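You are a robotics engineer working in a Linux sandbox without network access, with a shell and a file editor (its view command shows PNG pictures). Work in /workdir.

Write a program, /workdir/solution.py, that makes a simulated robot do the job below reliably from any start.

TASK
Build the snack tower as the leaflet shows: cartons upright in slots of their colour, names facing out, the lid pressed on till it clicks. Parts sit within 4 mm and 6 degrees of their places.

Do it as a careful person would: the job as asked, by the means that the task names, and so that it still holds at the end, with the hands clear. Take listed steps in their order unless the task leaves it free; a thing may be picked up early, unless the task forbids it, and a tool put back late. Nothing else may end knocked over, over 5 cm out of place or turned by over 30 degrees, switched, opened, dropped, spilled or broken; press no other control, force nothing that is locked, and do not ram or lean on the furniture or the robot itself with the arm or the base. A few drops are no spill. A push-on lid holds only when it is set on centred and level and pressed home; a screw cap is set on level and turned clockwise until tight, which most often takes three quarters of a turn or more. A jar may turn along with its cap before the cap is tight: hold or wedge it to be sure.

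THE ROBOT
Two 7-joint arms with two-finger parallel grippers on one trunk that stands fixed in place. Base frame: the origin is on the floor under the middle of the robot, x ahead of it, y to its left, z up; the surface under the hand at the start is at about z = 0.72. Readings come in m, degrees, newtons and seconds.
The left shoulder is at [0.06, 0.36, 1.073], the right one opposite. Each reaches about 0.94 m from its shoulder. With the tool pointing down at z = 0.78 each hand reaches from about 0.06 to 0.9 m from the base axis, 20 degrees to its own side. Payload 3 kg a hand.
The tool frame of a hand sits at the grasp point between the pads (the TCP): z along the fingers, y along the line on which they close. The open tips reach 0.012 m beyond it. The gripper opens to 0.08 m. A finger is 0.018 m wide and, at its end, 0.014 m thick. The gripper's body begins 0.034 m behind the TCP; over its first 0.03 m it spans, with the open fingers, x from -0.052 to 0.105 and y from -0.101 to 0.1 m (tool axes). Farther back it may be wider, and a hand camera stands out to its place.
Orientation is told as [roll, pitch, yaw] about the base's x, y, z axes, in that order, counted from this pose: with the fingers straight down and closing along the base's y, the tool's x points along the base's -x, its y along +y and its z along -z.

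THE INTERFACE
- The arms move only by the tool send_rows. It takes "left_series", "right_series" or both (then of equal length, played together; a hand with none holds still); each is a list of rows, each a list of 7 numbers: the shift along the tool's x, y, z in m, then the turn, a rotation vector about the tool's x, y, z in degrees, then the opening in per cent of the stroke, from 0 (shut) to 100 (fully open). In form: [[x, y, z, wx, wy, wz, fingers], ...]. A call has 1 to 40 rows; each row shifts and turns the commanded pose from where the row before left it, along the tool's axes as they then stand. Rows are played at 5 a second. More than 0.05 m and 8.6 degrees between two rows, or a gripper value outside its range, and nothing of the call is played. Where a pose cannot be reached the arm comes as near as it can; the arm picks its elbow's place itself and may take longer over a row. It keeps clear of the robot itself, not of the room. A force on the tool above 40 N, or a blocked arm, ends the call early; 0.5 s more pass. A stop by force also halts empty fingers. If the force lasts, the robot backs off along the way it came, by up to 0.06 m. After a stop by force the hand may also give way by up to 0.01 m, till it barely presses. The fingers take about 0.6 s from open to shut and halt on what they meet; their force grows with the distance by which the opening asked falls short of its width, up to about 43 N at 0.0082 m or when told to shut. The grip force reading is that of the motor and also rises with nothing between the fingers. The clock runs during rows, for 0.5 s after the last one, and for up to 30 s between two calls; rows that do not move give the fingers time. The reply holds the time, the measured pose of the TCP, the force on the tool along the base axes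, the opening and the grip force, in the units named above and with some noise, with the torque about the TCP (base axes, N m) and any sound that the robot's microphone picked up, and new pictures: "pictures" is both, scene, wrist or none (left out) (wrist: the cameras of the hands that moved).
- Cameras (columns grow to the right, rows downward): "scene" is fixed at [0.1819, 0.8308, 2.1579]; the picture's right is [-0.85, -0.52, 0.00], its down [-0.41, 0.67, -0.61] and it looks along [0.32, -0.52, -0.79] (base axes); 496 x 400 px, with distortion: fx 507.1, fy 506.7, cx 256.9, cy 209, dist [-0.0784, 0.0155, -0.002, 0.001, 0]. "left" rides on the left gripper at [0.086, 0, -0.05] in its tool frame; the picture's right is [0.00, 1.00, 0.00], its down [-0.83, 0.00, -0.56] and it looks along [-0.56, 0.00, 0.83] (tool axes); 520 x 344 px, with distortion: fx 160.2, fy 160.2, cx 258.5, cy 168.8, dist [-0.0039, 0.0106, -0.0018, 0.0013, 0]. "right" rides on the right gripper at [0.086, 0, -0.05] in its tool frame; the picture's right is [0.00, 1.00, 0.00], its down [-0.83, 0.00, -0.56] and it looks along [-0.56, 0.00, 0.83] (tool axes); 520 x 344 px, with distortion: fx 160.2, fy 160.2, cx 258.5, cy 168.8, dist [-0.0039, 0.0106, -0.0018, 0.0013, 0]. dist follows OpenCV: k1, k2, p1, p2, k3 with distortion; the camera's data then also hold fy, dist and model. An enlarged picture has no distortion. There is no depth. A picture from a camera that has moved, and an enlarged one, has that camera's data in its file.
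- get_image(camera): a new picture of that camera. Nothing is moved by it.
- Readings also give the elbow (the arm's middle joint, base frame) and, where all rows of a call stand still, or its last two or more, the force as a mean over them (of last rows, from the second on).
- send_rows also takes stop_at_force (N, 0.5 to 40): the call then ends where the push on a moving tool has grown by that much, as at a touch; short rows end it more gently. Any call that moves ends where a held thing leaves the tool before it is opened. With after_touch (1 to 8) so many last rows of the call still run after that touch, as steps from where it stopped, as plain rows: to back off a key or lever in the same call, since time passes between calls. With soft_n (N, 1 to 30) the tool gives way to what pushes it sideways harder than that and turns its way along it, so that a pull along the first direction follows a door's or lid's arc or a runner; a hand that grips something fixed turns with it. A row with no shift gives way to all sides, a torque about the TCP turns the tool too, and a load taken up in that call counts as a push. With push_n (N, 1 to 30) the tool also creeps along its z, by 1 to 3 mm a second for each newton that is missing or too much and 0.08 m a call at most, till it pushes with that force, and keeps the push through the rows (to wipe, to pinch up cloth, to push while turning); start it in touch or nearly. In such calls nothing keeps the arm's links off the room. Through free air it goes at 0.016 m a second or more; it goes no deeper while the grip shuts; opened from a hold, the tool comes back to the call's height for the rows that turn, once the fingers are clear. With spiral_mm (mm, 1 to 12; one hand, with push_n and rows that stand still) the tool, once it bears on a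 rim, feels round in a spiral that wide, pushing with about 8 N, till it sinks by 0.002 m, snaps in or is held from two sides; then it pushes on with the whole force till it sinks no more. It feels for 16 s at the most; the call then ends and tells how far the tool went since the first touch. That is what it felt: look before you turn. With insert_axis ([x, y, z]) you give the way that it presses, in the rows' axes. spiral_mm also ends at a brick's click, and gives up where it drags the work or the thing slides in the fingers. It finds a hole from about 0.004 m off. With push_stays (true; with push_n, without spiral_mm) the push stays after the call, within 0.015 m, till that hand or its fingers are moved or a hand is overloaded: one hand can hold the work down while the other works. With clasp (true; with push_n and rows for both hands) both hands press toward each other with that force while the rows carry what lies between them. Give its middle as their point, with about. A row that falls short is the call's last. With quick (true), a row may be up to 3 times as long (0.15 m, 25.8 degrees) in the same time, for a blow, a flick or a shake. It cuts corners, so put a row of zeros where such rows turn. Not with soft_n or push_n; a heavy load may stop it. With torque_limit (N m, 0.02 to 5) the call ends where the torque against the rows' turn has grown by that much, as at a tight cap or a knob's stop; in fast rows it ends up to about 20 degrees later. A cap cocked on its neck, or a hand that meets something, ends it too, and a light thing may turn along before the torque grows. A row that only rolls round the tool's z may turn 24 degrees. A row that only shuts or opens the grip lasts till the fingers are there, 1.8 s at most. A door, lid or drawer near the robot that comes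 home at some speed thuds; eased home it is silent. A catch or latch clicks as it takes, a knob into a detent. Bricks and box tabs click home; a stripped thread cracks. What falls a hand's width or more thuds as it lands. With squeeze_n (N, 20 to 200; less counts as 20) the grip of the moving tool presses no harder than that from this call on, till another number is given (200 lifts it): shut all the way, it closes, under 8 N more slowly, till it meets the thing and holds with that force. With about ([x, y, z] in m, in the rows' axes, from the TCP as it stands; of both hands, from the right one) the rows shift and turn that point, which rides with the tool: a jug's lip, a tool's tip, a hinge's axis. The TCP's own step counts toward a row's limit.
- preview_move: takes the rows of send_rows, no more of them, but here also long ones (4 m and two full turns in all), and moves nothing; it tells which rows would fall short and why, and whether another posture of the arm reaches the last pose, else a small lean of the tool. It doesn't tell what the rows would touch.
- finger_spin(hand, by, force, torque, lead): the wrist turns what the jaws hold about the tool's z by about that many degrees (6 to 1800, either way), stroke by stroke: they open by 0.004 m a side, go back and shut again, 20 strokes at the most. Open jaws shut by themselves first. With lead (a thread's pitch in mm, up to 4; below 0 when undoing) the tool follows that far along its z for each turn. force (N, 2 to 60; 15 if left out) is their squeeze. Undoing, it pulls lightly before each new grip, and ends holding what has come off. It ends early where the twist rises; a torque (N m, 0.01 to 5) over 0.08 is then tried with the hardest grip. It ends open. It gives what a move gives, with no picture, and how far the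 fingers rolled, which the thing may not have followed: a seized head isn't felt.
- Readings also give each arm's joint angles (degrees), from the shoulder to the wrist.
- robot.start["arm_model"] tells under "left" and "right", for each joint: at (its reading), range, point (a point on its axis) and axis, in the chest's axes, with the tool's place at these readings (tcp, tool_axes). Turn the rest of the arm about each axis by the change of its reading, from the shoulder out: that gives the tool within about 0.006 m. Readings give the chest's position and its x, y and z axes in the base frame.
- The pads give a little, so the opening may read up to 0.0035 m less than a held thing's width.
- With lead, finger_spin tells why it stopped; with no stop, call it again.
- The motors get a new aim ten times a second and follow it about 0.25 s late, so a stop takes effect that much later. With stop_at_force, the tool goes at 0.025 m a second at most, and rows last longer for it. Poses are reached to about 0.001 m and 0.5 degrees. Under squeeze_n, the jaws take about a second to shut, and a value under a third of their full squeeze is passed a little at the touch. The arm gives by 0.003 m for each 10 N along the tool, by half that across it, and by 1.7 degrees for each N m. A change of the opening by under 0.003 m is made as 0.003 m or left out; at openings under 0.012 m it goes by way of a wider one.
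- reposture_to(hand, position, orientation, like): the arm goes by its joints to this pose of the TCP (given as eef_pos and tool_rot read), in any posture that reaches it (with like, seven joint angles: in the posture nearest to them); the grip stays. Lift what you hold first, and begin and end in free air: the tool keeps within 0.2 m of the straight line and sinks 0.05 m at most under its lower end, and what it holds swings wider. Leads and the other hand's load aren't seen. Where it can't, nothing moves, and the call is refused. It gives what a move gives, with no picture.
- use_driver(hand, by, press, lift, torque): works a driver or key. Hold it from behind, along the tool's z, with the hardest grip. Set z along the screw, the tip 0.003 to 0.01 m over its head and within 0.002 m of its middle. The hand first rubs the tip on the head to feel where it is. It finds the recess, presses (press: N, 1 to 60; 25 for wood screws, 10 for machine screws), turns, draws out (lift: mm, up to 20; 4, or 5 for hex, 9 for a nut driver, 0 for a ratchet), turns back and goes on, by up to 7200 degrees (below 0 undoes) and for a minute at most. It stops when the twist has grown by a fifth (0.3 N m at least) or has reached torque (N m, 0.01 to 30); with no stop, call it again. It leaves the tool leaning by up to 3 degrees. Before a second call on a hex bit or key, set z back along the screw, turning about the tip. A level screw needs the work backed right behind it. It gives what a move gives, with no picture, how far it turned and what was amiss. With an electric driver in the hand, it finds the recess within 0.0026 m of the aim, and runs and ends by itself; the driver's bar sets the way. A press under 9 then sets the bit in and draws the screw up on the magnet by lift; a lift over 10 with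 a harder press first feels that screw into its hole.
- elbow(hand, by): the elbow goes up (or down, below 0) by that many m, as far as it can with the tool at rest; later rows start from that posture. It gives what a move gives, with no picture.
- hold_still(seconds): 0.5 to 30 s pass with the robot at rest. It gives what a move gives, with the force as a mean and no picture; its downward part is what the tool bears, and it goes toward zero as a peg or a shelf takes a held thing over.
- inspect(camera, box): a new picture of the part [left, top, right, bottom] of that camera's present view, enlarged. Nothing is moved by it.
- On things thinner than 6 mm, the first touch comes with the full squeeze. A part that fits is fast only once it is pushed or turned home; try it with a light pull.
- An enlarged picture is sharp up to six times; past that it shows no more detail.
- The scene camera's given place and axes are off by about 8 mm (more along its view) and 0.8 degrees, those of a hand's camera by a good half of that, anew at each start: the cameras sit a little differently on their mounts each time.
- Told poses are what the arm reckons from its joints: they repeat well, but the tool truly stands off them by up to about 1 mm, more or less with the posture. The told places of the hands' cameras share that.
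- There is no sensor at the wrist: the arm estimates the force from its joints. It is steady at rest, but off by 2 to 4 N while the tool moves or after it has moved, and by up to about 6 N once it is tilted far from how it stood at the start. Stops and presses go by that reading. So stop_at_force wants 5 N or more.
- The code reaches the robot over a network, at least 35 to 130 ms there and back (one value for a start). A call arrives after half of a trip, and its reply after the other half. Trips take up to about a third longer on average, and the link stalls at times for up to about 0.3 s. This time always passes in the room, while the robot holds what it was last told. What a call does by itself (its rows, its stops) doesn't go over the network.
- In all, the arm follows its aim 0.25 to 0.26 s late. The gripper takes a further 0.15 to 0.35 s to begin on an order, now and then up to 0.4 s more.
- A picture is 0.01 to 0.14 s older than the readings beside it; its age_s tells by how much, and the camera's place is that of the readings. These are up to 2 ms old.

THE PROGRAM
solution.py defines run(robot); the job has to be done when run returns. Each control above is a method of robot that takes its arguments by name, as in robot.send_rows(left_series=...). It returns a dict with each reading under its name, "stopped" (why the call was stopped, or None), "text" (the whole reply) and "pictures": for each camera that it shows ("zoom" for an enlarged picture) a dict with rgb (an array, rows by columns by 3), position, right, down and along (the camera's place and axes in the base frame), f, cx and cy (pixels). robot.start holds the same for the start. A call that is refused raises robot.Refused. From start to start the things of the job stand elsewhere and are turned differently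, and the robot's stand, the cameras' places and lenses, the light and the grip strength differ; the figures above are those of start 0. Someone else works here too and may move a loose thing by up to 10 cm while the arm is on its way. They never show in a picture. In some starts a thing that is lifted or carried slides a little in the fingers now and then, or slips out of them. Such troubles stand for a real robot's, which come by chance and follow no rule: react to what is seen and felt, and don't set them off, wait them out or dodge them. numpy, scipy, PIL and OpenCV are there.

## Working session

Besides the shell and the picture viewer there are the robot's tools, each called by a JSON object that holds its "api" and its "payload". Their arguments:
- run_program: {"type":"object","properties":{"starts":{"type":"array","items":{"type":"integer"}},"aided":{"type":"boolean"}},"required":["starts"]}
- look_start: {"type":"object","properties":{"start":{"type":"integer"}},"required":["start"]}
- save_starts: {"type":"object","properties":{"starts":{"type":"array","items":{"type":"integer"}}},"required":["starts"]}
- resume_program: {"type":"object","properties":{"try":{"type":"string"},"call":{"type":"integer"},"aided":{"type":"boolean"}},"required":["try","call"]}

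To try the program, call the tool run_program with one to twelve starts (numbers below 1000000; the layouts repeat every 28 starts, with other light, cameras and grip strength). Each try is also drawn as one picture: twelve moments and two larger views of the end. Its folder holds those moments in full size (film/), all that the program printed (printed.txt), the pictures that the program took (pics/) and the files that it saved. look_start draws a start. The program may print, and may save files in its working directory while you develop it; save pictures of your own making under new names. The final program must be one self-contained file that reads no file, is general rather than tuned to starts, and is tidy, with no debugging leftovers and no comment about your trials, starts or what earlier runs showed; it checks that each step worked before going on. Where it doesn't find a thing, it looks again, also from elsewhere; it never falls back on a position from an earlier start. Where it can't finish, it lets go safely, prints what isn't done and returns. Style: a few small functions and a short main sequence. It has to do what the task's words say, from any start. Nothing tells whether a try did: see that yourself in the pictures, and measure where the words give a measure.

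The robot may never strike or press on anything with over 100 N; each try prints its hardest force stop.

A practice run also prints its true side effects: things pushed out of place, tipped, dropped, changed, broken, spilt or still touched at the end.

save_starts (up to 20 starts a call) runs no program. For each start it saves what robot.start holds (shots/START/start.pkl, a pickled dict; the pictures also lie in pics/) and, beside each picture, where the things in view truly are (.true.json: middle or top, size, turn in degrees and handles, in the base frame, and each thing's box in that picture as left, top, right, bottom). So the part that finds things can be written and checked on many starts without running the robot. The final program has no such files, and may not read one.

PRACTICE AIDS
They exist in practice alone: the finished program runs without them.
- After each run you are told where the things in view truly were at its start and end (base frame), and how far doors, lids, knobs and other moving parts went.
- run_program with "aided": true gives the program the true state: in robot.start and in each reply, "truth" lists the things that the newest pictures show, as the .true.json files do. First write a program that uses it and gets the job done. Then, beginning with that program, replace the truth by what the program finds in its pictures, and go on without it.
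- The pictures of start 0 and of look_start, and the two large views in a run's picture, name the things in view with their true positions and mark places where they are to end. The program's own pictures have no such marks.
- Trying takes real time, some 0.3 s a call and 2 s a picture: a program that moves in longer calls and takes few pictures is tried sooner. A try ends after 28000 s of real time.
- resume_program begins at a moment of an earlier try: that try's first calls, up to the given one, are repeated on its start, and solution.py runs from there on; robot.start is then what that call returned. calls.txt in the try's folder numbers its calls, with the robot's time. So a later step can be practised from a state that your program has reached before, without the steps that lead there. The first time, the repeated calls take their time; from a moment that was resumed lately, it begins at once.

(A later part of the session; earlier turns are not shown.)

```bash
cd /workdir && cat mk.sh && wc -l src/*.py && cat src/10_geometry.py src/20_vision.py
```

```text
#!/bin/bash
cd /workdir; cat src/[1-6]*.py > solution.py; [ "$1" = final ] || cat dev/trace.py >> solution.py; python3 -m py_compile solution.py && wc -l solution.py
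  160 src/10_geometry.py
  189 src/20_vision.py
  192 src/25_find.py
   93 src/30_reach.py
  156 src/40_arm.py
  236 src/50_plan.py
  377 src/60_job.py
 1403 total
"""Builds the snack tower of the leaflet.

The hand cameras find the parts by colour and measure them by their edges. Each part is
gripped so that both its place on the table and its seat are in reach and clear of the rest,
measured again in the fingers, set in by feel and looked at once more.
"""
from collections import namedtuple
from copy import copy
from functools import cache
from itertools import permutations, product

import cv2
import numpy as np
from scipy.ndimage import gaussian_filter1d
from scipy.spatial.transform import Rotation

# ---------------------------------------------------------------- geometry (metres, degrees)

TABLE = 0.72
UP = np.array([0.0, 0.0, 1.0])
DOWN = np.diag([-1.0, 1.0, -1.0, 1.0])


def frame(x=0.0, y=0.0, z=0.0, yaw=0.0, pitch=0.0, roll=0.0):
    pose = np.eye(4)
    pose[:3, :3] = Rotation.from_euler("xyz", [roll, pitch, yaw], degrees=True).as_matrix()
    pose[:3, 3] = x, y, z
    return pose


def nudge(change):
    """The pose of a shift followed by a rotation vector in radians."""
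    pose = np.eye(4)
    pose[:3, :3] = Rotation.from_rotvec(change[3:]).as_matrix()
    pose[:3, 3] = change[:3]
    return pose


def change_of(pose):
    return np.r_[pose[:3, 3], Rotation.from_matrix(pose[:3, :3]).as_rotvec()]


def inv(pose):
    return np.linalg.inv(pose)


def apply(pose, points):
    """Points (n, 3) carried by one pose or by each of a stack of poses."""
    return points @ np.swapaxes(pose[..., :3, :3], -1, -2) + pose[..., None, :3, 3]


def unit(vectors):
    return vectors / np.maximum(np.linalg.norm(vectors, axis=-1, keepdims=True), 1e-12)


def dot(a, b):
    return (a * b).sum(-1, keepdims=True)


def raised(pose, height):
    return frame(z=height) @ pose


def yaw_of(pose):
    return np.degrees(np.arctan2(pose[1, 0] - pose[0, 1], pose[0, 0] + pose[1, 1]))


def upright(pose, height):
    return frame(*pose[:2, 3], height, yaw_of(pose))


def wrap(angle, period=360):
    return (angle + period / 2) % period - period / 2


def apart(a, b):
    """Distance and angle between two poses."""
    step = inv(a) @ b
    return np.linalg.norm(step[:3, 3]), np.degrees(Rotation.from_matrix(step[:3, :3]).magnitude())


def distance(points, solids):
    """Signed distance of points from the nearest solid; a solid without depth is a cylinder."""
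    nearest = np.ones(points.shape[:-1])
    for pose, (width, depth, bottom, top) in solids:
        x, y, z = np.moveaxis((points - pose[:3, 3]) @ pose[:3, :3], -1, 0)
        out = [np.maximum(bottom - z, z - top)]
        out += [abs(x) - width / 2, abs(y) - depth / 2] if depth else [np.hypot(x, y) - width / 2]
        outside = np.sqrt(sum(np.maximum(d, 0) ** 2 for d in out))
        nearest = np.minimum(nearest, outside + np.minimum(np.maximum.reduce(out), 0))
    return nearest


# ---------------------------------------------------------------- the kit
# A part's frame stands in the middle of its foot; its name, or the tier's bow, faces along -y.

CARTONS = ("yellow", "green", "purple")
BOXES = (*CARTONS, "column")
SHAPES = {  # solids as width, depth (None: round), bottom, top
    "large tier": [(0.184, None, 0, 0.022)],
    "yellow": [(0.052, 0.020, 0, 0.088)],
    "green": [(0.052, 0.020, 0, 0.088)],
    "column": [(0.036, 0.036, 0, 0.090), (0.022, 0.022, 0.090, 0.103)],
    "small tier": [(0.124, None, 0, 0.022), (0.026, None, 0.022, 0.078), (0.015, None, 0.078, 0.085)],
    "purple": [(0.038, 0.016, 0, 0.070)],
    "lid": [(0.108, None, 0, 0.012), (0.024, None, 0.012, 0.036)],
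    "topper": [(0.0044, None, 0, 0.050)],
    "stand": [(0.036, 0.036, 0, 0.025)],
    "rack": [(0.28, 0.085, 0, 0.034)],
    "leaflet": [],
}
OFF_CENTRE = {
    "large tier": [(frame(y=-0.1), (0.058, 0.022, 0, 0.022))],
    "rack": [(frame(0.06 * i - 0.004, 0.0225 if i % 2 else -0.0225), shape) for i in range(-2, 3)
             for shape in ((0.008, 0.008, 0, 0.1), (0.007, 0.068, 0.098, 0.254))],
    "topper": [(frame(z=0.078, roll=90), (0.062, None, -0.001, 0.001))],
    "leaflet": [(frame(roll=-36), (0.43, 0.012, 0, 0.335))],
}
LARGE_SLOTS = [frame(yaw=yaw) @ frame(y=-0.065, z=0.006) for yaw in range(0, 360, 60)]
SMALL_SLOTS = [frame(yaw=yaw) @ frame(y=-0.039, z=0.006) for yaw in range(0, 360, 90)]
STEPS = {  # in the leaflet's order: what holds the part, its seats there, how deep it goes in
    "yellow": ("large tier", LARGE_SLOTS[0::2], 0.016),
    "green": ("large tier", LARGE_SLOTS[1::2], 0.016),
    "column": ("large tier", [frame(z=0.006)], 0.016),
    "small tier": ("column", [frame(z=0.090)], 0.013),
    "purple": ("small tier", SMALL_SLOTS, 0.016),
    "lid": ("small tier", [frame(z=0.078)], 0.007),
    "topper": ("lid", [frame(z=0.0115)], 0.0245),
}
SYMMETRY = {"column": 4, "small tier": 4, "lid": 8, "topper": 2}
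GRIPS = {  # height of the grip, width between the pads for each turn of the hand, greatest tilt
    "large tier": (0.023, dict.fromkeys(range(0, 360, 90), 0.0), 20),  # shut fingers in its socket
    "yellow": (0.076, {0: 0.020, 90: 0.052, 180: 0.020, 270: 0.052}, 40),
    "green": (0.076, {0: 0.020, 90: 0.052, 180: 0.020, 270: 0.052}, 40),
    "column": (0.079, dict.fromkeys(range(0, 360, 90), 0.036), 40),
    "small tier": (0.062, dict.fromkeys(range(0, 360, 15), 0.026), 30),
    "purple": (0.059, {0: 0.016, 90: 0.038, 180: 0.016, 270: 0.038}, 40),
    "lid": (0.029, dict.fromkeys(range(0, 360, 15), 0.024), 30),
    "topper": (0.090, {0: 0.002, 180: 0.002}, 40),
}


class Part:
    def __init__(self, kind, pose):
        self.kind, self.pose = kind, pose
        self.seat = None  # the number of its seat once it is in the tower
        self.read = kind not in CARTONS  # whether its print has told which way round it is

    def fallen(self):
        return self.pose[2, 2] < 0.9

    def solids(self):
        return [(self.pose, shape) for shape in SHAPES[self.kind]] + [
            (self.pose @ pose, shape) for pose, shape in OFF_CENTRE.get(self.kind, [])]


def solids_of(parts, *but):
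    return [solid for part in parts if part not in but for solid in part.solids()]


# ---------------------------------------------------------------- seeing

ON_TABLE = np.array([0.01, 0.01, 0, 0, 0, 0.2])  # how far a fit may shift (m) and turn (rad) a pose
LEANING = np.array([0.005, 0.005, 0, 0.015, 0.015, 0.2])
TUMBLED = np.array([0.008, 0.008, 0.008, 0.15, 0.15, 0.15])
MOUNT = np.array([0.005, 0.005, 0.01, 0.008, 0.008, 0.008])
PRINTED_FRAMES = {  # slots in a tier, the distances of their frames' edges from its middle, half their width
    "large tier": (6, (0.0486, 0.0516, 0.0786, 0.0854), 0.0315),
    "small tier": (4, (0.0246, 0.0276, 0.0505, 0.0576), 0.0245),
}


def hidden(eye, points, solids, skin=0.0004):
    """Whether a solid lies between the eye and each of the points."""
    covered = np.zeros(points.shape[:-1], bool)
    for pose, (width, depth, bottom, top) in solids:
        start, way = (eye - pose[:3, 3]) @ pose[:3, :3], (points - eye) @ pose[:3, :3] + 1e-12
        half = np.array([width, depth or width]) / 2 - skin
        low, high = (np.r_[-half, bottom + skin] - start) / way, (np.r_[half, top - skin] - start) / way
        enter, leave = np.minimum(low, high).max(-1), np.maximum(low, high).min(-1)
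        if not depth:
            a, b = (way[..., :2] ** 2).sum(-1), way[..., :2] @ start[:2]
            root = np.sqrt(np.maximum(b ** 2 - a * (start[:2] @ start[:2] - half[0] ** 2), 0))
            enter, leave = np.maximum(enter, (-b - root) / a), np.minimum(leave, (-b + root) / a)
        covered |= (enter < leave) & (enter < 1) & (leave > 0)
    return covered


class View:
    """An undistorted picture of a hand's camera."""

    def __init__(self, arm, picture, tool, gap):
        self.arm, self.rgb = arm, picture["rgb"].astype(np.float32)
        self.focal, self.middle = picture["f"], np.array([picture["cx"], picture["cy"]])
        self.told = frame(*picture["position"])
        self.told[:3, :3] = Rotation.from_matrix(
            np.column_stack([picture[axis] for axis in ("right", "down", "along")])).as_matrix()
        self.masks = {}
        self.hand = [(tool, (0.066, 0.21, -0.1, -0.031))] + [
            (tool @ frame(y=side * (gap / 2 + out)), shape) for side in (-1, 1) for out, shape in FINGER_BLOCKS]

    def camera(self):
        return self.told @ self.arm.mount

    def project(self, points):
        local = apply(inv(self.camera()), points)
        return local[..., :2] / np.maximum(local[..., 2:], 1e-4) * self.focal + self.middle

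    def shows(self, points, solids=()):
        pixels = self.project(points)
        inside = ((pixels > 2) & (pixels < np.array(self.rgb.shape[1::-1]) - 3)).all(-1)
        return inside & ~hidden(self.camera()[:3, 3], points, [*self.hand, *solids])

    def sample(self, pixels, image=None):
        image = self.rgb if image is None else image
        flat = pixels.reshape(len(pixels), -1, 2).astype(np.float32)
        values = cv2.remap(image, flat, None, cv2.INTER_LINEAR, borderMode=cv2.BORDER_REPLICATE)
        return values.reshape(pixels.shape[:-1] + image.shape[2:])

    def mask(self, colour):
        """Where the picture has this colour, judged against the grey of the table."""
        if colour not in self.masks:
            balanced = cv2.GaussianBlur(self.rgb / np.float32(self.arm.grey), (0, 0), 0.6)
            self.masks[colour] = np.float32(cv2.inRange(cv2.cvtColor(balanced, cv2.COLOR_RGB2HSV), *COLOURS[colour]) > 0)
        return self.masks[colour]


COLOURS = {  # least and greatest hue, saturation and brightness
    "yellow": ((36, 0.35, 0.5), (75, 1, 9)), "green": ((115, 0.14, 0.2), (165, 1, 9)),
    "purple": ((245, 0.17, 0.25), (295, 1, 9)), "pink": ((320, 0.26, 0.6), (355, 1, 9)),
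    "white": ((0, 0, 1.35), (360, 0.2, 9)), "wood": ((10, 0.25, 0.4), (38, 1, 9)),
    "vivid": ((0, 0.15, 0), (360, 1, 9)),
}
FINGER_BLOCKS = [(0.008, (0.021, 0.017, -0.012, 0.013)), (0.016, (0.026, 0.028, -0.024, -0.006)),
                 (0.026, (0.026, 0.034, -0.034, -0.018))]


def line(start, end, spacing=0.004):
    """Samples of an edge: pairs of points close behind each other."""
    start, way = np.array(start, float), np.subtract(end, start)
    count = max(int(np.linalg.norm(way) / spacing), 2)
    return start + ((np.arange(count) + 0.5)[:, None, None] / count + [[0], [0.001]]) * way


def ring(radius, height):
    angles = np.linspace(0, 2 * np.pi, int(radius * 900) + 16, endpoint=False)[:, None] + [0, 0.001]
    return np.stack([radius * np.cos(angles), radius * np.sin(angles), np.full_like(angles, height)], -1)


def white_edges(kind):
    """Borders of the white tops, each running with the white on its left."""
    if kind not in ("large tier", "small tier", "lid"):
        return []
    width, _, _, top = SHAPES[kind][0]
    count, radii, half = PRINTED_FRAMES.get(kind, (0, (0, 0), 0))
    lines = [line((-x, -r, top), (x, -r, top), 0.006) for r, x in zip(radii, 0.85 * half * np.array([1, -1, 1, -1]))]
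    lines += [line((half, 0.001 - radii[-1], top), (half, -radii[-2], top))[:, ::-1],
              line((-half, 0.001 - radii[-1], top), (-half, -radii[-2], top))]
    return [ring(width / 2, top)] + [apply(frame(yaw=360 * i / count), edge) for i in range(count) for edge in lines]


def outline(part, eye=np.ones(3)):
    """Samples of a part's edges in its frame, for an eye at that place, and which border on white."""
    edges = white_edges(part.kind)
    white = sum(map(len, edges))
    if part.kind == "topper":
        tip = nudge(np.r_[0, 0, 0.0022, np.cross(UP, unit(eye * [1, 1, 0])) * np.arccos(unit(eye)[2])])
        edges = [apply(frame(y=np.sign(eye[1]) * 0.0007, z=0.078, roll=90), ring(0.0287, 0)),
                 apply(tip, ring(0.0022, 0))]
    for width, depth, bottom, top in SHAPES[part.kind]:
        if depth:
            corners = np.array([(1, 1), (1, -1), (-1, -1), (-1, 1)]) * [width / 2, depth / 2]
            for a, b in zip(corners, np.roll(corners, 1, 0)):
                edges += [line((*a, top), (*b, top), 0.003), line((*a, bottom), (*b, bottom), 0.004)]
        else:
            spread = np.arccos(min(width / 2 / np.hypot(*eye[:2]), 1))
            angles = np.arctan2(eye[1], eye[0]) + np.array([-spread, spread])
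            corners = width / 2 * np.column_stack([np.cos(angles), np.sin(angles)])
            edges += [ring(width / 2, top)] * (0.01 < width < 0.1)
        edges += [line((*corner, bottom), (*corner, top), 0.006) for corner in corners]
    samples = np.concatenate(edges)
    return samples, np.arange(len(samples)) < white


def nearest_edges(view, samples, white, scope):
    """For each sample: its normal in the picture, and how far along it the likeliest edge lies."""
    pixels = view.project(samples)
    along = unit(pixels[:, 1] - pixels[:, 0])
    normal = along[:, ::-1] * [1, -1]
    steps = np.arange(-1, 1.001, 1 / (int(5 * scope.max()) + 6)) * (2.5 * scope.max() + 3)
    pitch = steps[1] - steps[0]
    colours = np.log(60 + view.sample(pixels[:, None, None, 0] + steps[:, None, None] * normal[:, None, None]
                                      + np.array([[-1.2], [0], [1.2]]) * along[:, None, None]).mean(2))
    slope, whiter = [gaussian_filter1d(c, 0.7 / pitch, axis=1, order=1) / pitch for c in (colours, colours.min(2))]
    slope = np.where(white[:, None], 1.5 * whiter, np.linalg.norm(slope, axis=2))
    before, here, after = slope[:, :-2], slope[:, 1:-1], slope[:, 2:]
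    shift = steps[1:-1] + pitch / 2 * (before - after) / np.minimum(before - 2 * here + after, -1e-9)
    score = (here >= before) * (here >= after) * np.sqrt(np.maximum(here - 0.018, 0))
    score = score * np.exp(-0.5 * (steps[1:-1] / scope[:, None]) ** 2)
    best = np.arange(len(samples)), score.argmax(1)
    return normal, np.where(score[best] > 0.003, shift[best], 99)


def fit(views, part, others, slack=ON_TABLE, scope=0.003, pivot=None, arms=(), give=0.0):
    """Moves the part about the pivot, and these arms' cameras, till its outline lies on the pictures' edges.

    The part may be squeezed by about `give` a side along the pivot's y.
    Returns the share of the outline that was found; NaN where too little of it is in view.
    """
    pivot = frame(*part.pose[:3, 3]) if pivot is None else pivot
    offset, mounts = inv(pivot) @ part.pose, [arm.mount for arm in arms]
    slack = np.concatenate([slack] + [MOUNT] * len(arms) + [[give]])
    change, share = np.zeros(len(slack)), 0
    for scope in np.r_[np.geomspace(scope, 0.0005, 7), 0.0004]:
        rows, misses, scales = [], [], []
        for view in views:
            to_camera = inv(view.camera()) @ part.pose
            samples, white = outline(part, inv(to_camera)[:3, 3])
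            seen = view.shows(apply(part.pose, samples[:, 0]), others + part.solids())
            if seen.any():
                samples = samples[seen]
                local, lever = apply(to_camera, samples[:, 0]), apply(offset, samples[:, 0])
                pixels = np.maximum(max(scope, give) * view.focal / local[:, 2], 0.8)
                normal, miss = nearest_edges(view, apply(part.pose, samples), white[seen], pixels)
                pull = np.c_[normal, -dot(normal, local[:, :2]) / local[:, 2:]] * view.focal / local[:, 2:]
                own = pull @ (to_camera @ inv(offset))[:3, :3]
                rows.append(np.hstack([own, np.cross(lever, own)] + [
                    np.c_[-pull, np.cross(pull, local)] * (arm is view.arm) for arm in arms
                ] + [own[:, 1:2] * lever[:, 1:2] / abs(lever[:, 1]).max()]))
                misses.append(miss)
                scales.append(pixels)
        if sum(map(len, rows)) < 15:
            return np.nan
        rows, miss, scale = np.vstack(rows) * slack, np.concatenate(misses), np.concatenate(scales)
        step = np.zeros(len(slack))
        for _ in range(5):
            weighted = rows.T * (miss < 99) / (1.2 * scale ** 2 + 4 * (miss - rows @ step) ** 2)
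            step = np.linalg.solve(weighted @ rows + np.eye(len(slack)), weighted @ miss - change)
        change[:-1] += step[:-1]
        found, pulls = abs(miss - rows @ step) < 1.5 * scale, unit(rows[:, :2] + 1e-9)
        share = found.mean()
        global WEAK; WEAK = np.linalg.eigvals(np.linalg.solve(pulls.T @ pulls + 1e-6 * np.eye(2), pulls.T * found @ pulls)).real.min()
        moves = [nudge(move) for move in (change * slack)[:-1].reshape(-1, 6)]
        part.pose = pivot @ moves[0] @ offset
        for arm, mount, move in zip(arms, mounts, moves[1:]):
            arm.mount = mount @ move
    return share
```

```bash
cd /workdir && cat src/25_find.py
```

```text
# ---------------------------------------------------------------- finding

CELL = 0.003
AREA = np.stack(np.meshgrid(np.arange(0.3, 1.14, CELL), np.arange(-0.72, 0.52, CELL), [TABLE], indexing="ij"), -1)[:, :, 0]


def patch(width, depth, y=0.0, yaws=(0,)):
    return [(frame(yaw=yaw) @ frame(y=y), (width, depth, -1, 1)) for yaw in yaws]


MARKS = {  # how many there are, the turns to try, and patches of colour with their heights
    "large tier": (1, range(0, 120, 5), [("white", 0.022, patch(0.184, None)),
                                         ("yellow", 0.022, patch(0.06, 0.008, -0.082, (0, 120, 240))),
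                                         ("green", 0.022, patch(0.06, 0.008, -0.082, (60, 180, 300)))]),
    "leaflet": (1, range(-120, -59, 2), [("white", 0.003, patch(0.41, 0.03, 0.012))]),
    "rack": (1, range(-20, 21, 2), [("wood", 0.034, patch(0.28, 0.085))]),
    "small tier": (1, range(0, 90, 5), [("white", 0.022, patch(0.124, None)),
                                        ("purple", 0.022, patch(0.047, 0.008, -0.054, (0, 90, 180, 270)))]),
    "lid": (1, [0], [("white", 0.012, patch(0.108, None)), ("yellow", 0.03, patch(0.024, None))]),
    "yellow": (3, range(0, 180, 6), [("yellow", 0.088, patch(0.052, 0.020))]),
    "column": (1, range(0, 90, 6), [("yellow", 0.085, patch(0.036, 0.036)), ("yellow", 0.102, patch(0.022, 0.022))]),
    "green": (3, range(0, 180, 6), [("green", 0.088, patch(0.052, 0.020))]),
    "purple": (4, range(0, 180, 6), [("purple", 0.070, patch(0.038, 0.016))]),
    "topper": (1, range(0, 180, 6), [("pink", 0.084, patch(0.056, 0.007))]),
}
LEAST_SCORE = {"large tier": 0.05, "small tier": 0.12, "lid": 0.2, "column": 0.25}


def colour_of(kind):
    return MARKS[kind][2][0][0]


def table_grey(views):
    middle = AREA[80:180:3, 140:300:3]
    return np.median(np.vstack([view.sample(view.project(middle))[view.shows(middle)] for view in views]), 0)


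def votes(views, colour, height, solids):
    """For each cell of the table at this height: how well the views agree that it has the colour."""
    points = AREA + height * UP
    yes, count = 0, 0.6
    for view in views:
        seen = cv2.resize(np.float32(view.shows(points[1::3, 1::3], solids)), points.shape[1::-1])
        yes, count = yes + seen * view.sample(view.project(points), view.mask(colour)), count + seen
    return (yes / count) ** 2


def stencil(patches, yaw, open_back):
    """Weights that add up the inside of the patches and take off their surroundings."""
    reach = int(max(np.hypot(*pose[:2, 3]) + np.hypot(w, d or 0) / 2 for pose, (w, d, _, _) in patches) / CELL) + 5
    steps = np.arange(-reach, reach + 1) * CELL
    cells = apply(frame(yaw=-yaw), np.stack(np.meshgrid(steps, steps, [0], indexing="ij"), -1)[:, :, 0])
    gap = distance(cells, patches)
    inside = np.clip(0.5 - gap / CELL, 0, 1)
    around = (gap > 0.002) & (gap < 0.011) & (cells[..., 1] < (0.02 if open_back else 1))
    return np.float32(inside / inside.sum() - around / around.sum())


def candidates(views, kind, count, known, yaws, marks):
    """The likeliest places of things with these marks, away from the known solids, with their scores."""
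    scores = np.zeros((len(yaws), *AREA.shape[:2]))
    for colour, height, patches in marks:
        agreed = votes(views, colour, height, known)
        scores += [cv2.filter2D(agreed, -1, stencil(patches, yaw, kind == "leaflet") / len(marks)) for yaw in yaws]
    best = scores.max(0) * (distance(AREA + 0.015 * UP, known) > 0.007)
    for _ in range(count):
        cell = np.unravel_index(best.argmax(), best.shape)
        part = Part(kind, frame(*AREA[cell], yaws[scores[:, cell[0], cell[1]].argmax()]))
        yield part, best[cell]
        best = best * (distance(AREA + 0.015 * UP, part.solids()) > 0.012)


def coloured(views, points, colour, solids):
    """How much of what the views show of these points has the colour; NaN if they show too little."""
    values = np.concatenate([view.sample(view.project(points), view.mask(colour))[view.shows(points, solids)]
                             for view in views])
    return values.mean() if len(values) > 5 else np.nan


def match(views, part, others, slack=ON_TABLE, scope=0.003):
    """Fits a part, and tells how well its edges, and the colour of a box, bear the result out."""
    share = fit(views, part, others, slack, scope)
    if part.kind in BOXES:
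        width, depth, _, height = SHAPES[part.kind][0]
        plain = product(np.linspace(-0.42, 0.42, 7), np.linspace(-0.35, 0.35, 4), [1])
        if part.fallen():
            plain = product(np.linspace(-0.5, 0.5, 6), (-0.2, 0.2), np.linspace(0, 1, 8))
        points = apply(part.pose, np.array(list(plain)) * [width, depth, height])
        share *= np.fmin(coloured(views, points, colour_of(part.kind), others + part.solids()) / (0.2 if part.fallen() else 0.4), 1)
    return share


def find(views, kind, count, known):
    """Up to so many standing things of a kind that both colours and edges bear out."""
    found = []
    for part, score in candidates(views, kind, count + 2, known, *MARKS[kind][1:]):
        part.pose = raised(part.pose, 0.006 * (kind == "topper"))
        if len(found) < count and score > LEAST_SCORE.get(kind, 0.3) and (
                kind == "leaflet" or match(views, part, known + solids_of(found), scope=0.004) > 0.52):
            found.append(part)
    return found


def rests(kind):
    """The ways in which a part may lie: its turn about its axis, the patch that it covers, and how high that is."""
    width, depth, _, height = SHAPES[kind][0]
    if kind == "topper":
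        return [(0, patch(0.056, None), top) for top in (0.005, 0.03)]
    return [(0, patch(width, height), depth), (90, patch(depth, height), width)]


def laid(kind, place, turn, top, lean=0):
    """The pose of a part that lies, or leans, with its middle over the place."""
    middle, sunk = (0.078, 0.0025) if kind == "topper" else (SHAPES[kind][0][3] / 2, top / 2)
    return place @ frame(z=top - sunk + middle * np.sin(np.radians(lean)), roll=90 - lean) @ frame(z=-middle, yaw=turn)


def find_fallen(views, kind, known, ground):
    """A list of the one lying or leaning part of a kind, on or near the ground, that the views bear out best."""
    best, found = 0.72 if kind in BOXES else 0.5, []
    yaws = (-10, 0, 10, 170, 180, 190) if kind in BOXES else range(0, 360, 20)
    for turn, covered, top in rests(kind):
        marks = [(colour, 0.8 * top, covered) for colour in [colour_of(kind)] + ["white", "vivid"] * (kind in BOXES)]
        spots = [spot.pose for spot, score in candidates(views, kind, 6, known, range(0, 180, 10), marks)
                 if score > 0.05 and cv2.pointPolygonTest(ground, tuple(spot.pose[:2, 3]), True) > -0.12]
        for spot, lean, yaw in product(spots[:3], (0, 15, 35), yaws):
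            part, slack = Part(kind, laid(kind, spot @ frame(yaw=yaw), turn, top, lean)), TUMBLED if lean else ON_TABLE
            if fit(views, part, known, slack, 0.01, raised(spot, top)) > 0.75 * best:
                if (share := match(views, part, known, slack) - 0.05 * (lean > 0)) > best:
                    best, found = share, [part]
    return found


def complete(views, parts):
    """Adds the things that the list lacks as far as the views show them; names the kinds still missing."""
    missing = []
    for kind, (count, _, _) in MARKS.items():
        if lacking := count - sum(part.kind == kind for part in parts):
            found = find(views, kind, lacking, solids_of(parts))
            parts += found
            missing += [kind] * (lacking - len(found))
    return missing


def face_bow(views, tier, others):
    """Turns the large tier's frame to the one of its yellow slots that has the bow."""
    bow = np.array([(x, -0.099, z) for x in (-0.02, -0.012, 0, 0.012, 0.02) for z in (0.008, 0.012, 0.016)])
    tier.pose = max((tier.pose @ frame(yaw=yaw) for yaw in (0, 120, 240)),
                    key=lambda pose: np.fmax(coloured(views, apply(pose, bow), "purple", others + tier.solids()[:1]), 0))


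NAME_SIDE = {  # a colour channel, a spot that is lighter on the name's side than a second one, an offset
    "yellow": (0, (0.15, 0.32, 0.70, 0.80), (0.50, 0.62, 0.38, 0.68), 0.0),
    "green": (0, (0.60, 0.85, 0.62, 0.82), (0.12, 0.20, 0.37, 0.46), 0.1),
    "purple": (1, (0.17, 0.37, 0.70, 0.80), (0.15, 0.40, 0.39, 0.48), 0.14),
}
TOP_END = {  # the like for either side when it is the right way up
    "yellow": (2, (0.12, 0.25, 0.17, 0.23), (0.75, 0.88, 0.77, 0.83), 0.0),
    "green": (0, (0.28, 0.38, 0.445, 0.48), (0.62, 0.72, 0.52, 0.555), 0.0),
    "purple": (1, (0.1, 0.32, 0.41, 0.445), (0.68, 0.9, 0.555, 0.59), 0.0),
}


def contrasts(views, part, solids, channel, first, second, offset):
    """For a carton's front and back: how surely the views show the first spot lighter than the second."""
    width, depth, _, height = SHAPES[part.kind][0]
    spots = np.array([[((u - 0.5) * width, -depth / 2, (1 - v) * height) for u in np.linspace(*spot[:2], 6)
                       for v in np.linspace(*spot[2:], 4)] for spot in (first, second)])
    corners = np.array([[0, -depth / 2, height], [width, -depth / 2, height], [0, -depth / 2, 0]])
    evidence = np.zeros(2)
    for view, back in product(views, (0, 1)):
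        pose = part.pose @ frame(yaw=180 * back)
        if view.shows(apply(pose, spots), solids).all():
            light, dark = np.log(view.sample(view.project(apply(pose, spots)))[..., channel].mean(1) + 18)
            area = abs(np.linalg.det(np.diff(view.project(apply(pose, corners)), axis=0)))
            evidence[back] += np.clip(light - dark + offset, -0.4, 0.4) * np.clip(area / 400 - 0.25, 0, 2)
    return evidence


def read_print(views, part, solids):
    """Turns a carton's frame toward its name, or a fallen one's toward its top; tells whether that is known."""
    if part.fallen():
        evidence = contrasts(views, part, solids, *TOP_END[part.kind]).sum()
        flip = frame(z=SHAPES[part.kind][0][3], pitch=180)
    else:
        evidence = contrasts(views, part, solids, *NAME_SIDE[part.kind]) @ [1, -1]
        flip = frame(yaw=180)
    if abs(evidence) > (0.6 if part.read else 0.3):
        part.pose, part.read = part.pose @ flip if evidence < 0 else part.pose, True
    return part.read
```

```bash
cd /workdir && cat src/60_job.py
```

```text
# ---------------------------------------------------------------- the job

HOVER = 0.045
OVERVIEW = [(0.52, 0.28, 0), (0.6, 0.06, 0), (0.75, 0.08, -150), (0.8, 0.3, -180)]  # x, y, yaw of the left hand
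ANYTHING = [(frame(), (4, 4, 0, 0.99))]  # the space in which things on the table may be
IN_HAND = np.array([0.002, 0.001, 0.004, 0.01, 0.06, 0.03])
SUNK = np.array([0.0003, 0.001, 0.005, 0.01, 0.005, 0.03])  # a flat part shows either that it sank in the fingers
SWUNG = np.array([0.002, 0.001, 0.0005, 0.01, 0.04, 0.03])  # or, once a touch has told its height, that it swung
PIVOTED = np.array([0.003, 0.002, 0.003, 0.03, 0.15, 0.03])  # one that lay may hang askew
IN_SEAT = np.array([0.002, 0.002, 0.0005, 0.02, 0.02, 0.08])
TRIES = [(0, 0), (0, 0), (0.002, 0), (-0.002, 0), (0, 0.002), (0, -0.002), (0.004, 0), (-0.004, 0)]


class Job:
    def __init__(self, robot):
        self.arms = {side: Arm(robot, name) for name, side in SIDES.items()}
        self.scene, self.moves = None, 0

    def solids(self, *but):
        return self.scene.solids(*but) if self.scene else ANYTHING

    def call_up(self, side):
        """The arm of that side, with the other one out of its way."""
        other = self.arms[-side]
        if apart(other.aim, other.home)[0] > 0.02:
            other.travel(other.home, self.solids())
        return self.arms[side]

    # ------------------------------------------------------------ looking

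    def overview(self, shift=0.0):
        views = []
        for side in sorted(self.arms, key=lambda side: -apart(self.arms[side].aim, self.arms[side].home)[0]):
            arm = self.call_up(side)
            if arm.aim[2, 3] < 0.99:
                arm.travel(within_reach(side, [raised(arm.aim, 0.99 - arm.aim[2, 3])])[0], self.solids())
            arm.opening = 0.08
            for x, y, yaw in OVERVIEW:
                arm.travel(frame(x - abs(shift) / 2, side * (y + shift), 1.04, side * yaw) @ DOWN, ANYTHING)
                views.append(arm.look())
            arm.grey = table_grey(views[-len(OVERVIEW):]) if arm.grey is None else arm.grey
        return views

    def calibrate(self, views):
        """Finds the large tier, and by it how the cameras truly sit."""
        arms = list(self.arms.values())
        for tier, _ in candidates(views, "large tier", 5, [], *MARKS["large tier"][1:]):
            if fit(views, tier, [], scope=0.008, arms=arms) > 0.5:
                return tier
            for arm in arms:
                arm.mount = np.eye(4)
        return None

    def first_survey(self):
        views, parts = [], []
        for shift in (0, 0.08, -0.08):
            views += self.overview(shift)
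            if parts or (parts := [tier] if (tier := self.calibrate(views)) else []):
                if not complete(views, parts):
                    break
        else:
            raise Stuck("not found: " + ", ".join(complete(views, parts) if parts else ["large tier"]))
        self.scene = Scene(parts)
        tier = self.scene.one("large tier")
        parts.append(Part("stand", raised(self.scene.one("topper").pose, -0.006)))
        for side in (views[-1].arm.side, -views[-1].arm.side):
            arm = self.call_up(side)
            for yaw in (-140, -60, 20):
                pose = frame(*tier.pose[:2, 3], 0.94, side * yaw) @ DOWN @ frame(x=-0.03)
                pose = within_reach(side, [pose], 0.01)[0]
                if clearance(side, pose[None], arm.balls(), self.solids())[0] > 0.02:
                    arm.travel(pose, self.solids())
                    views.append(arm.look())
        if fit(views, tier, solids_of(parts, tier), arms=list(self.arms.values())) < 0.6:
            self.survey()
        else:
            face_bow(views, tier, solids_of(parts, tier))
            if self.update(views):
                self.survey()

    def update(self, views):
        """Measures every part anew, and searches for those that have left their places; names the missing."""
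        scene, parts = self.scene, self.scene.parts
        if not self.confirm(views, scene.one("large tier")):
            raise Stuck("the large tier has gone")
        parts[:] = [part for part in parts if part.kind not in STEPS or (
            self.confirm(views, part) if part.seat is None else not self.likeness(views, part)[0] < 0.3)]
        missing = []
        for kind in complete(views, parts):
            found = kind in (*BOXES, "topper") and find_fallen(views, kind, solids_of(parts), scene.ground)
            parts += found or []
            missing += [] if found else [kind]
        for part in scene.loose():
            if part.kind == "topper" and not part.fallen():
                scene.one("stand").pose = upright(part.pose, TABLE)
            if part.kind in CARTONS and not part.fallen():
                read_print(views, part, solids_of(parts))
        return missing

    def survey(self):
        views = []
        for shift in (0, 0.08, -0.08):
            views += self.overview(shift)
            if not (missing := self.update(views)):
                return
        raise Stuck("not found: " + ", ".join(missing))

    def likeness(self, views, part, slack=ON_TABLE, scope=0.003):
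        """How well the views bear out the part about where it was, and the pose that they show."""
        trial = copy(part)
        return match(views, trial, solids_of(self.scene.parts, part), slack, scope), trial.pose

    def confirm(self, views, part, least=0.5):
        """Whether the part is still about where it was; if so, its pose is refined."""
        share, pose = self.likeness(views, part, LEANING if part.kind == "topper" else ON_TABLE)
        if share > 0.55:
            self.scene.shift(part, pose)
        return not share <= least

    def check_around(self, view, *but):
        """Raises Surprise if a part near the hand is not where it was."""
        for part in self.scene.loose(ORDER[:-1]):
            if part not in but and apart(part.pose, view.told)[0] < 0.33:
                if self.likeness([view], part, ON_TABLE / 5, 0.002)[0] < 0.25:
                    raise Surprise(f"a {part.kind} is not where it was")

    def vantage(self, arm, poses, points, otherwise):
        """Of the poses that the arm can take, the first from which it sees most of the points."""
        poses, solids = np.array(poses), self.solids(arm.load)
        poses = poses[np.isfinite(strain(arm.side, poses)) & (clearance(arm.side, poses, arm.balls(), solids) > 0.012)]
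        seen = []
        for pose in poses:
            load = Part(arm.load.kind, pose @ inv(arm.hold)).solids() if arm.load else []
            seen.append(arm.view_from(pose).shows(points, solids + load).mean())
        return next((pose for pose, share in zip(poses, seen) if share >= 0.8 * max(seen)), otherwise)

    def looks_at(self, arm, part, pose):
        """The view of the part from this pose; for the flat topper, views from both sides of it."""
        views = []
        for aside in (0.045, -0.045) if part.kind == "topper" else ():
            poses = [raised(pose, rise) @ frame(y=aside) for rise in (0, 0.03, 0.06)]
            arm.travel(self.vantage(arm, poses, part.pose[None, :3, 3] + 0.11 * UP, pose), self.solids())
            views.append(arm.look())
        arm.travel(pose, self.solids())
        return views or [arm.look()]

    def study(self, part):
        """Reads a carton's print from close by."""
        width, depth, _, height = SHAPES[part.kind][0]
        spots = np.array(list(product((-0.3 * width, 0.3 * width), [-depth / 2], (0.25 * height, 0.6 * height))))
        for pose in sorted((part.pose, part.pose @ frame(yaw=180)), key=lambda pose: pose[2, 1]) * 2:
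            face = apply(pose, spots)
            front = frame(*face.mean(0)[:2], TABLE, np.degrees(np.arctan2(-pose[0, 1], pose[1, 1])))
            poses = [front @ frame(x, -out, z, 90 + yaw) @ DOWN for z in (0.14, 0.18, 0.24) for out in (0.03, 0.08, -0.04)
                     for x in (0, -0.05, 0.05) for yaw in (0, 50, -50, 180)]
            arm = self.call_up(1 if part.pose[1, 3] > -0.05 else -1)
            arm.travel(self.vantage(arm, poses, face, arm.aim), self.solids())
            view = arm.look(face.mean(0))
            if not self.confirm([view], part):
                raise Surprise(f"a {part.kind} is not where it was")
            if read_print([view], part, self.solids()):
                return
        raise Stuck(f"the print on a {part.kind} carton can't be read")

    # ------------------------------------------------------------ handling

    def reach_for(self, move):
        """Comes over the part, measures it once more and goes down around it."""
        arm, part = self.call_up(move.grip.side), move.part
        arm.opening = move.grip.width + PICK_PLAY * (part.kind != "large tier")
        views = self.looks_at(arm, part, raised(part.pose @ move.grip.hold, HOVER))
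        if not self.confirm(views, part):
            raise Surprise(f"the {part.kind} is not where it was")
        self.check_around(views[-1], part)
        goal = part.pose @ move.grip.hold
        arm.slide(raised(goal, HOVER))
        if not arm.slide(goal, 0.005, stop_at_force=8):
            arm.slide(raised(arm.aim, HOVER))
            raise Surprise(f"the hand met something on its way to the {part.kind}")
        return arm

    def slide_tier(self, move):
        """Spreads the fingers in the large tier's socket and draws it over the table."""
        arm, tier = self.reach_for(move), move.part
        arm.fingers(0.012, squeeze_n=200)
        arm.slide(move.end @ move.grip.hold, 0.005, stop_at_force=25)
        arm.fingers(0)
        tier.pose = upright(arm.pose() @ inv(move.grip.hold), TABLE)
        arm.slide(raised(arm.aim, 0.09))
        if not fit([arm.look()], tier, solids_of(self.scene.parts, tier), scope=0.007) > 0.6:
            raise Surprise("the large tier did not follow")

    def take(self, move):
        arm, part, hold = self.reach_for(move), move.part, move.grip.hold
        arm.grasp(part.kind, move.grip.width)
        if part.kind in BOXES and arm.gap() < move.grip.width - 0.003:  # the fingers have turned it square
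            hold = frame(*hold[:3, 3], -wrap(yaw_of(hold @ DOWN), 90)) @ frame(*-hold[:3, 3]) @ hold
        arm.load, arm.hold, arm.way_back = part, hold, move._replace(end=part.pose)
        part.read &= not (part.kind in CARTONS and part.fallen())
        if not arm.holds():
            raise Surprise(f"the fingers missed the {part.kind}")
        return arm

    def measure_load(self, arm, slack=SUNK):
        """Looks how the part sits in the fingers."""
        part, view = arm.load, arm.look()
        if not arm.holds():
            raise Surprise(f"the {part.kind} slipped out")
        slack = slack if part.kind in (*CARTONS, "topper") or slack is PIVOTED else IN_HAND
        if fit([view], part, solids_of(self.scene.parts, part), slack, 0.005, upright(arm.pose() @ DOWN, arm.pose()[2, 3]),
               give=0.001 * (part.kind in CARTONS)) > 0.55:
            arm.hold = inv(part.pose) @ arm.pose()
        part.pose = arm.pose() @ inv(arm.hold)
        return view

    def put_down(self, arm, move, wary=True):
        """Sets the part on the table."""
        part, goal = move.part, move.end @ move.grip.hold
        slack = PIVOTED if part.fallen() else SUNK
        arm.travel(raised(goal, 0.03), self.solids(part))
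        view = self.measure_load(arm, slack)
        if wary:
            self.check_around(view, part)
        end = move.end if part.fallen() else upright(goal @ inv(arm.hold), move.end[2, 3])
        arm.slide(raised(end @ arm.hold, 0.025))
        arm.slide(raised(end @ arm.hold, -0.0005), 0.004, stop_at_force=6)
        self.let_go(arm, move.grip.width + PICK_PLAY)
        part.pose = end
        if not self.confirm([arm.look()], part) and wary:
            raise Surprise(f"the {part.kind} is not where it was set down")

    def bring(self, arm, move):
        """Carries the part over its seat, and measures both."""
        part = move.part
        holder, depth = self.scene.one(STEPS[part.kind][0]), STEPS[part.kind][2]
        pose = raised(move.end @ arm.hold, SHAPES[part.kind][0][3] + 0.008 if part.kind in CARTONS else depth + 0.035)
        if part.kind in ("small tier", "lid"):  # they hide what is under them
            poses = [frame(yaw=turn) @ frame(x=out) @ frame(yaw=-turn) @ raised(pose, rise) for out in (0, 0.09, 0.13)
                     for rise in (0, 0.03) for turn in range(0, 360, 30) if out or not turn]
            pose = self.vantage(arm, poses, apply(holder.pose, outline(holder)[0][:, 0]), pose)
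        arm.travel(pose, self.solids(part))
        if not self.confirm([self.measure_load(arm)], holder, 0.35):
            raise Surprise(f"the {holder.kind} is not where it was")

    def insert(self, arm, holder, seat, depth):
        """Lowers the part into its seat by feel; returns how much it stops short."""
        part = arm.load
        goal = holder.pose @ seat @ arm.hold
        arm.travel(raised(goal, max(arm.aim[2, 3] - goal[2, 3], depth + 0.008)), self.solids(part))
        arm.slide(raised(goal, depth + 0.015), 0.005, stop_at_force=8)
        for attempt, (x, y) in enumerate(TRIES):
            view = self.measure_load(arm, SWUNG if attempt else SUNK)
            if part.kind == "topper":
                self.confirm([view], holder)
            goal = holder.pose @ seat @ frame(x, y) @ arm.hold
            arm.slide(raised(goal, depth + 0.005), 0.005, stop_at_force=8)
            arm.slide(raised(goal, {"lid": 0.001, "topper": -0.002}.get(part.kind, 0)), 0.003, stop_at_force=6)
            short = arm.pose()[2, 3] - goal[2, 3]
            if short < max(depth - 0.005, 0.0045):
                return short
            arm.hold = raised(arm.hold, short - depth + 0.0005)
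            arm.slide(raised(arm.aim, 0.008))
        raise Surprise(f"the {part.kind} did not go in")

    def press(self, arm, goal):
        """Presses the lid harder and harder till it clicks."""
        rest, arm.heard = arm.force(), ""
        for depth in np.arange(0, 0.016, 0.001):
            arm.play([raised(goal, -depth)] * 2)
            if "snap" in arm.heard or arm.force() - rest > 31:
                break
        arm.slide(goal)
        if "snap" not in arm.heard:
            raise Stuck("the lid did not click")

    def put_in(self, arm, move):
        """Sets the part into its seat in the tower, and looks whether it sits right."""
        part, grip = move.part, move.grip
        holder_kind, seats, depth = STEPS[part.kind]
        holder = self.scene.one(holder_kind)
        seat = inv(holder.pose) @ move.end
        self.bring(arm, move)
        short = self.insert(arm, holder, seat, depth)
        if not arm.holds():
            raise Surprise(f"the {part.kind} slipped out")
        if part.kind == "lid":
            self.press(arm, holder.pose @ seat @ arm.hold)
        elif short > 0.002:  # it sticks half way: let it sink by itself, and set it straight
            arm.fingers(grip.width + RELEASE_PLAY)
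            arm.slide(holder.pose @ seat @ grip.hold, 0.004, stop_at_force=6)
            arm.grasp(part.kind, grip.width)
        self.let_go(arm, grip.width + RELEASE_PLAY)
        part.pose, part.seat = holder.pose @ seats[move.seat], move.seat
        share, pose = self.likeness(self.looks_at(arm, part, arm.aim), part, IN_SEAT)
        off, angle = apart(part.pose, pose)
        if share < 0.4 or off > 0.004 or angle > 6:
            raise Surprise(f"the {part.kind} does not sit right")

    def let_go(self, arm, opening):
        arm.load.pose = arm.pose() @ inv(arm.hold)
        arm.load = None
        arm.fingers(opening)
        arm.slide(raised(arm.aim, HOVER), 0.01)

    def carry_out(self, move):
        self.moves += 1
        if move.cost == np.inf or self.moves > 60:
            raise Stuck("no way to move the next part")
        arm = self.take(move)
        (self.put_down if move.seat is None else self.put_in)(arm, move)

    def empty_hands(self):
        """Stands what a hand still holds back where it came from."""
        for arm in self.arms.values():
            if arm.load and arm.holds():
                self.put_down(arm, arm.way_back, wary=False)
            arm.load = None

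    # ------------------------------------------------------------ the steps

    def stand_up(self):
        while fallen := [part for part in self.scene.loose(BOXES) if part.fallen()]:
            for part in fallen:
                if not part.read:
                    self.study(part)
            self.carry_out(cheapest(map(self.scene.stand_up, fallen)))

    def place_tier(self):
        move, in_way = self.scene.tier_move()
        for part in in_way:
            self.carry_out(self.scene.aside(part, None, move.end, move.part.solids()))
        if move.part:
            self.slide_tier(move)

    def fill(self, kind):
        while self.scene.open_seats(kind):
            for part in self.scene.loose([kind]):
                if not part.read:
                    self.study(part)
            self.carry_out(self.scene.rescue(kind) or self.scene.next_move(kind))

    def build(self):
        """Takes the leaflet's steps; after a surprise it looks at everything anew and goes on."""
        for attempt in range(10):
            try:
                if attempt:
                    self.empty_hands()
                    self.survey()
                self.stand_up()
                if len(self.scene.built()) == 1:
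                    self.place_tier()
                for kind in STEPS:
                    self.fill(kind)
                return
            except Surprise as surprise:
                print("Looking again:", surprise)
        raise Stuck("too much went wrong")

    def withdraw(self):
        self.empty_hands()
        for arm in self.arms.values():
            arm.travel(arm.home, self.solids())

    def undone(self):
        seated = [part.kind for part in self.scene.built()] if self.scene else []
        return [kind for kind, (_, seats, _) in STEPS.items() if seated.count(kind) < len(seats)]


def run(robot):
    job = Job(robot)
    try:
        job.first_survey()
        job.build()
    except (Stuck, Surprise) as reason:
        print("Stopped:", reason)
    job.withdraw()
    print("Not in place: " + ", ".join(job.undone()) if job.undone() else "The tower is built.")
```

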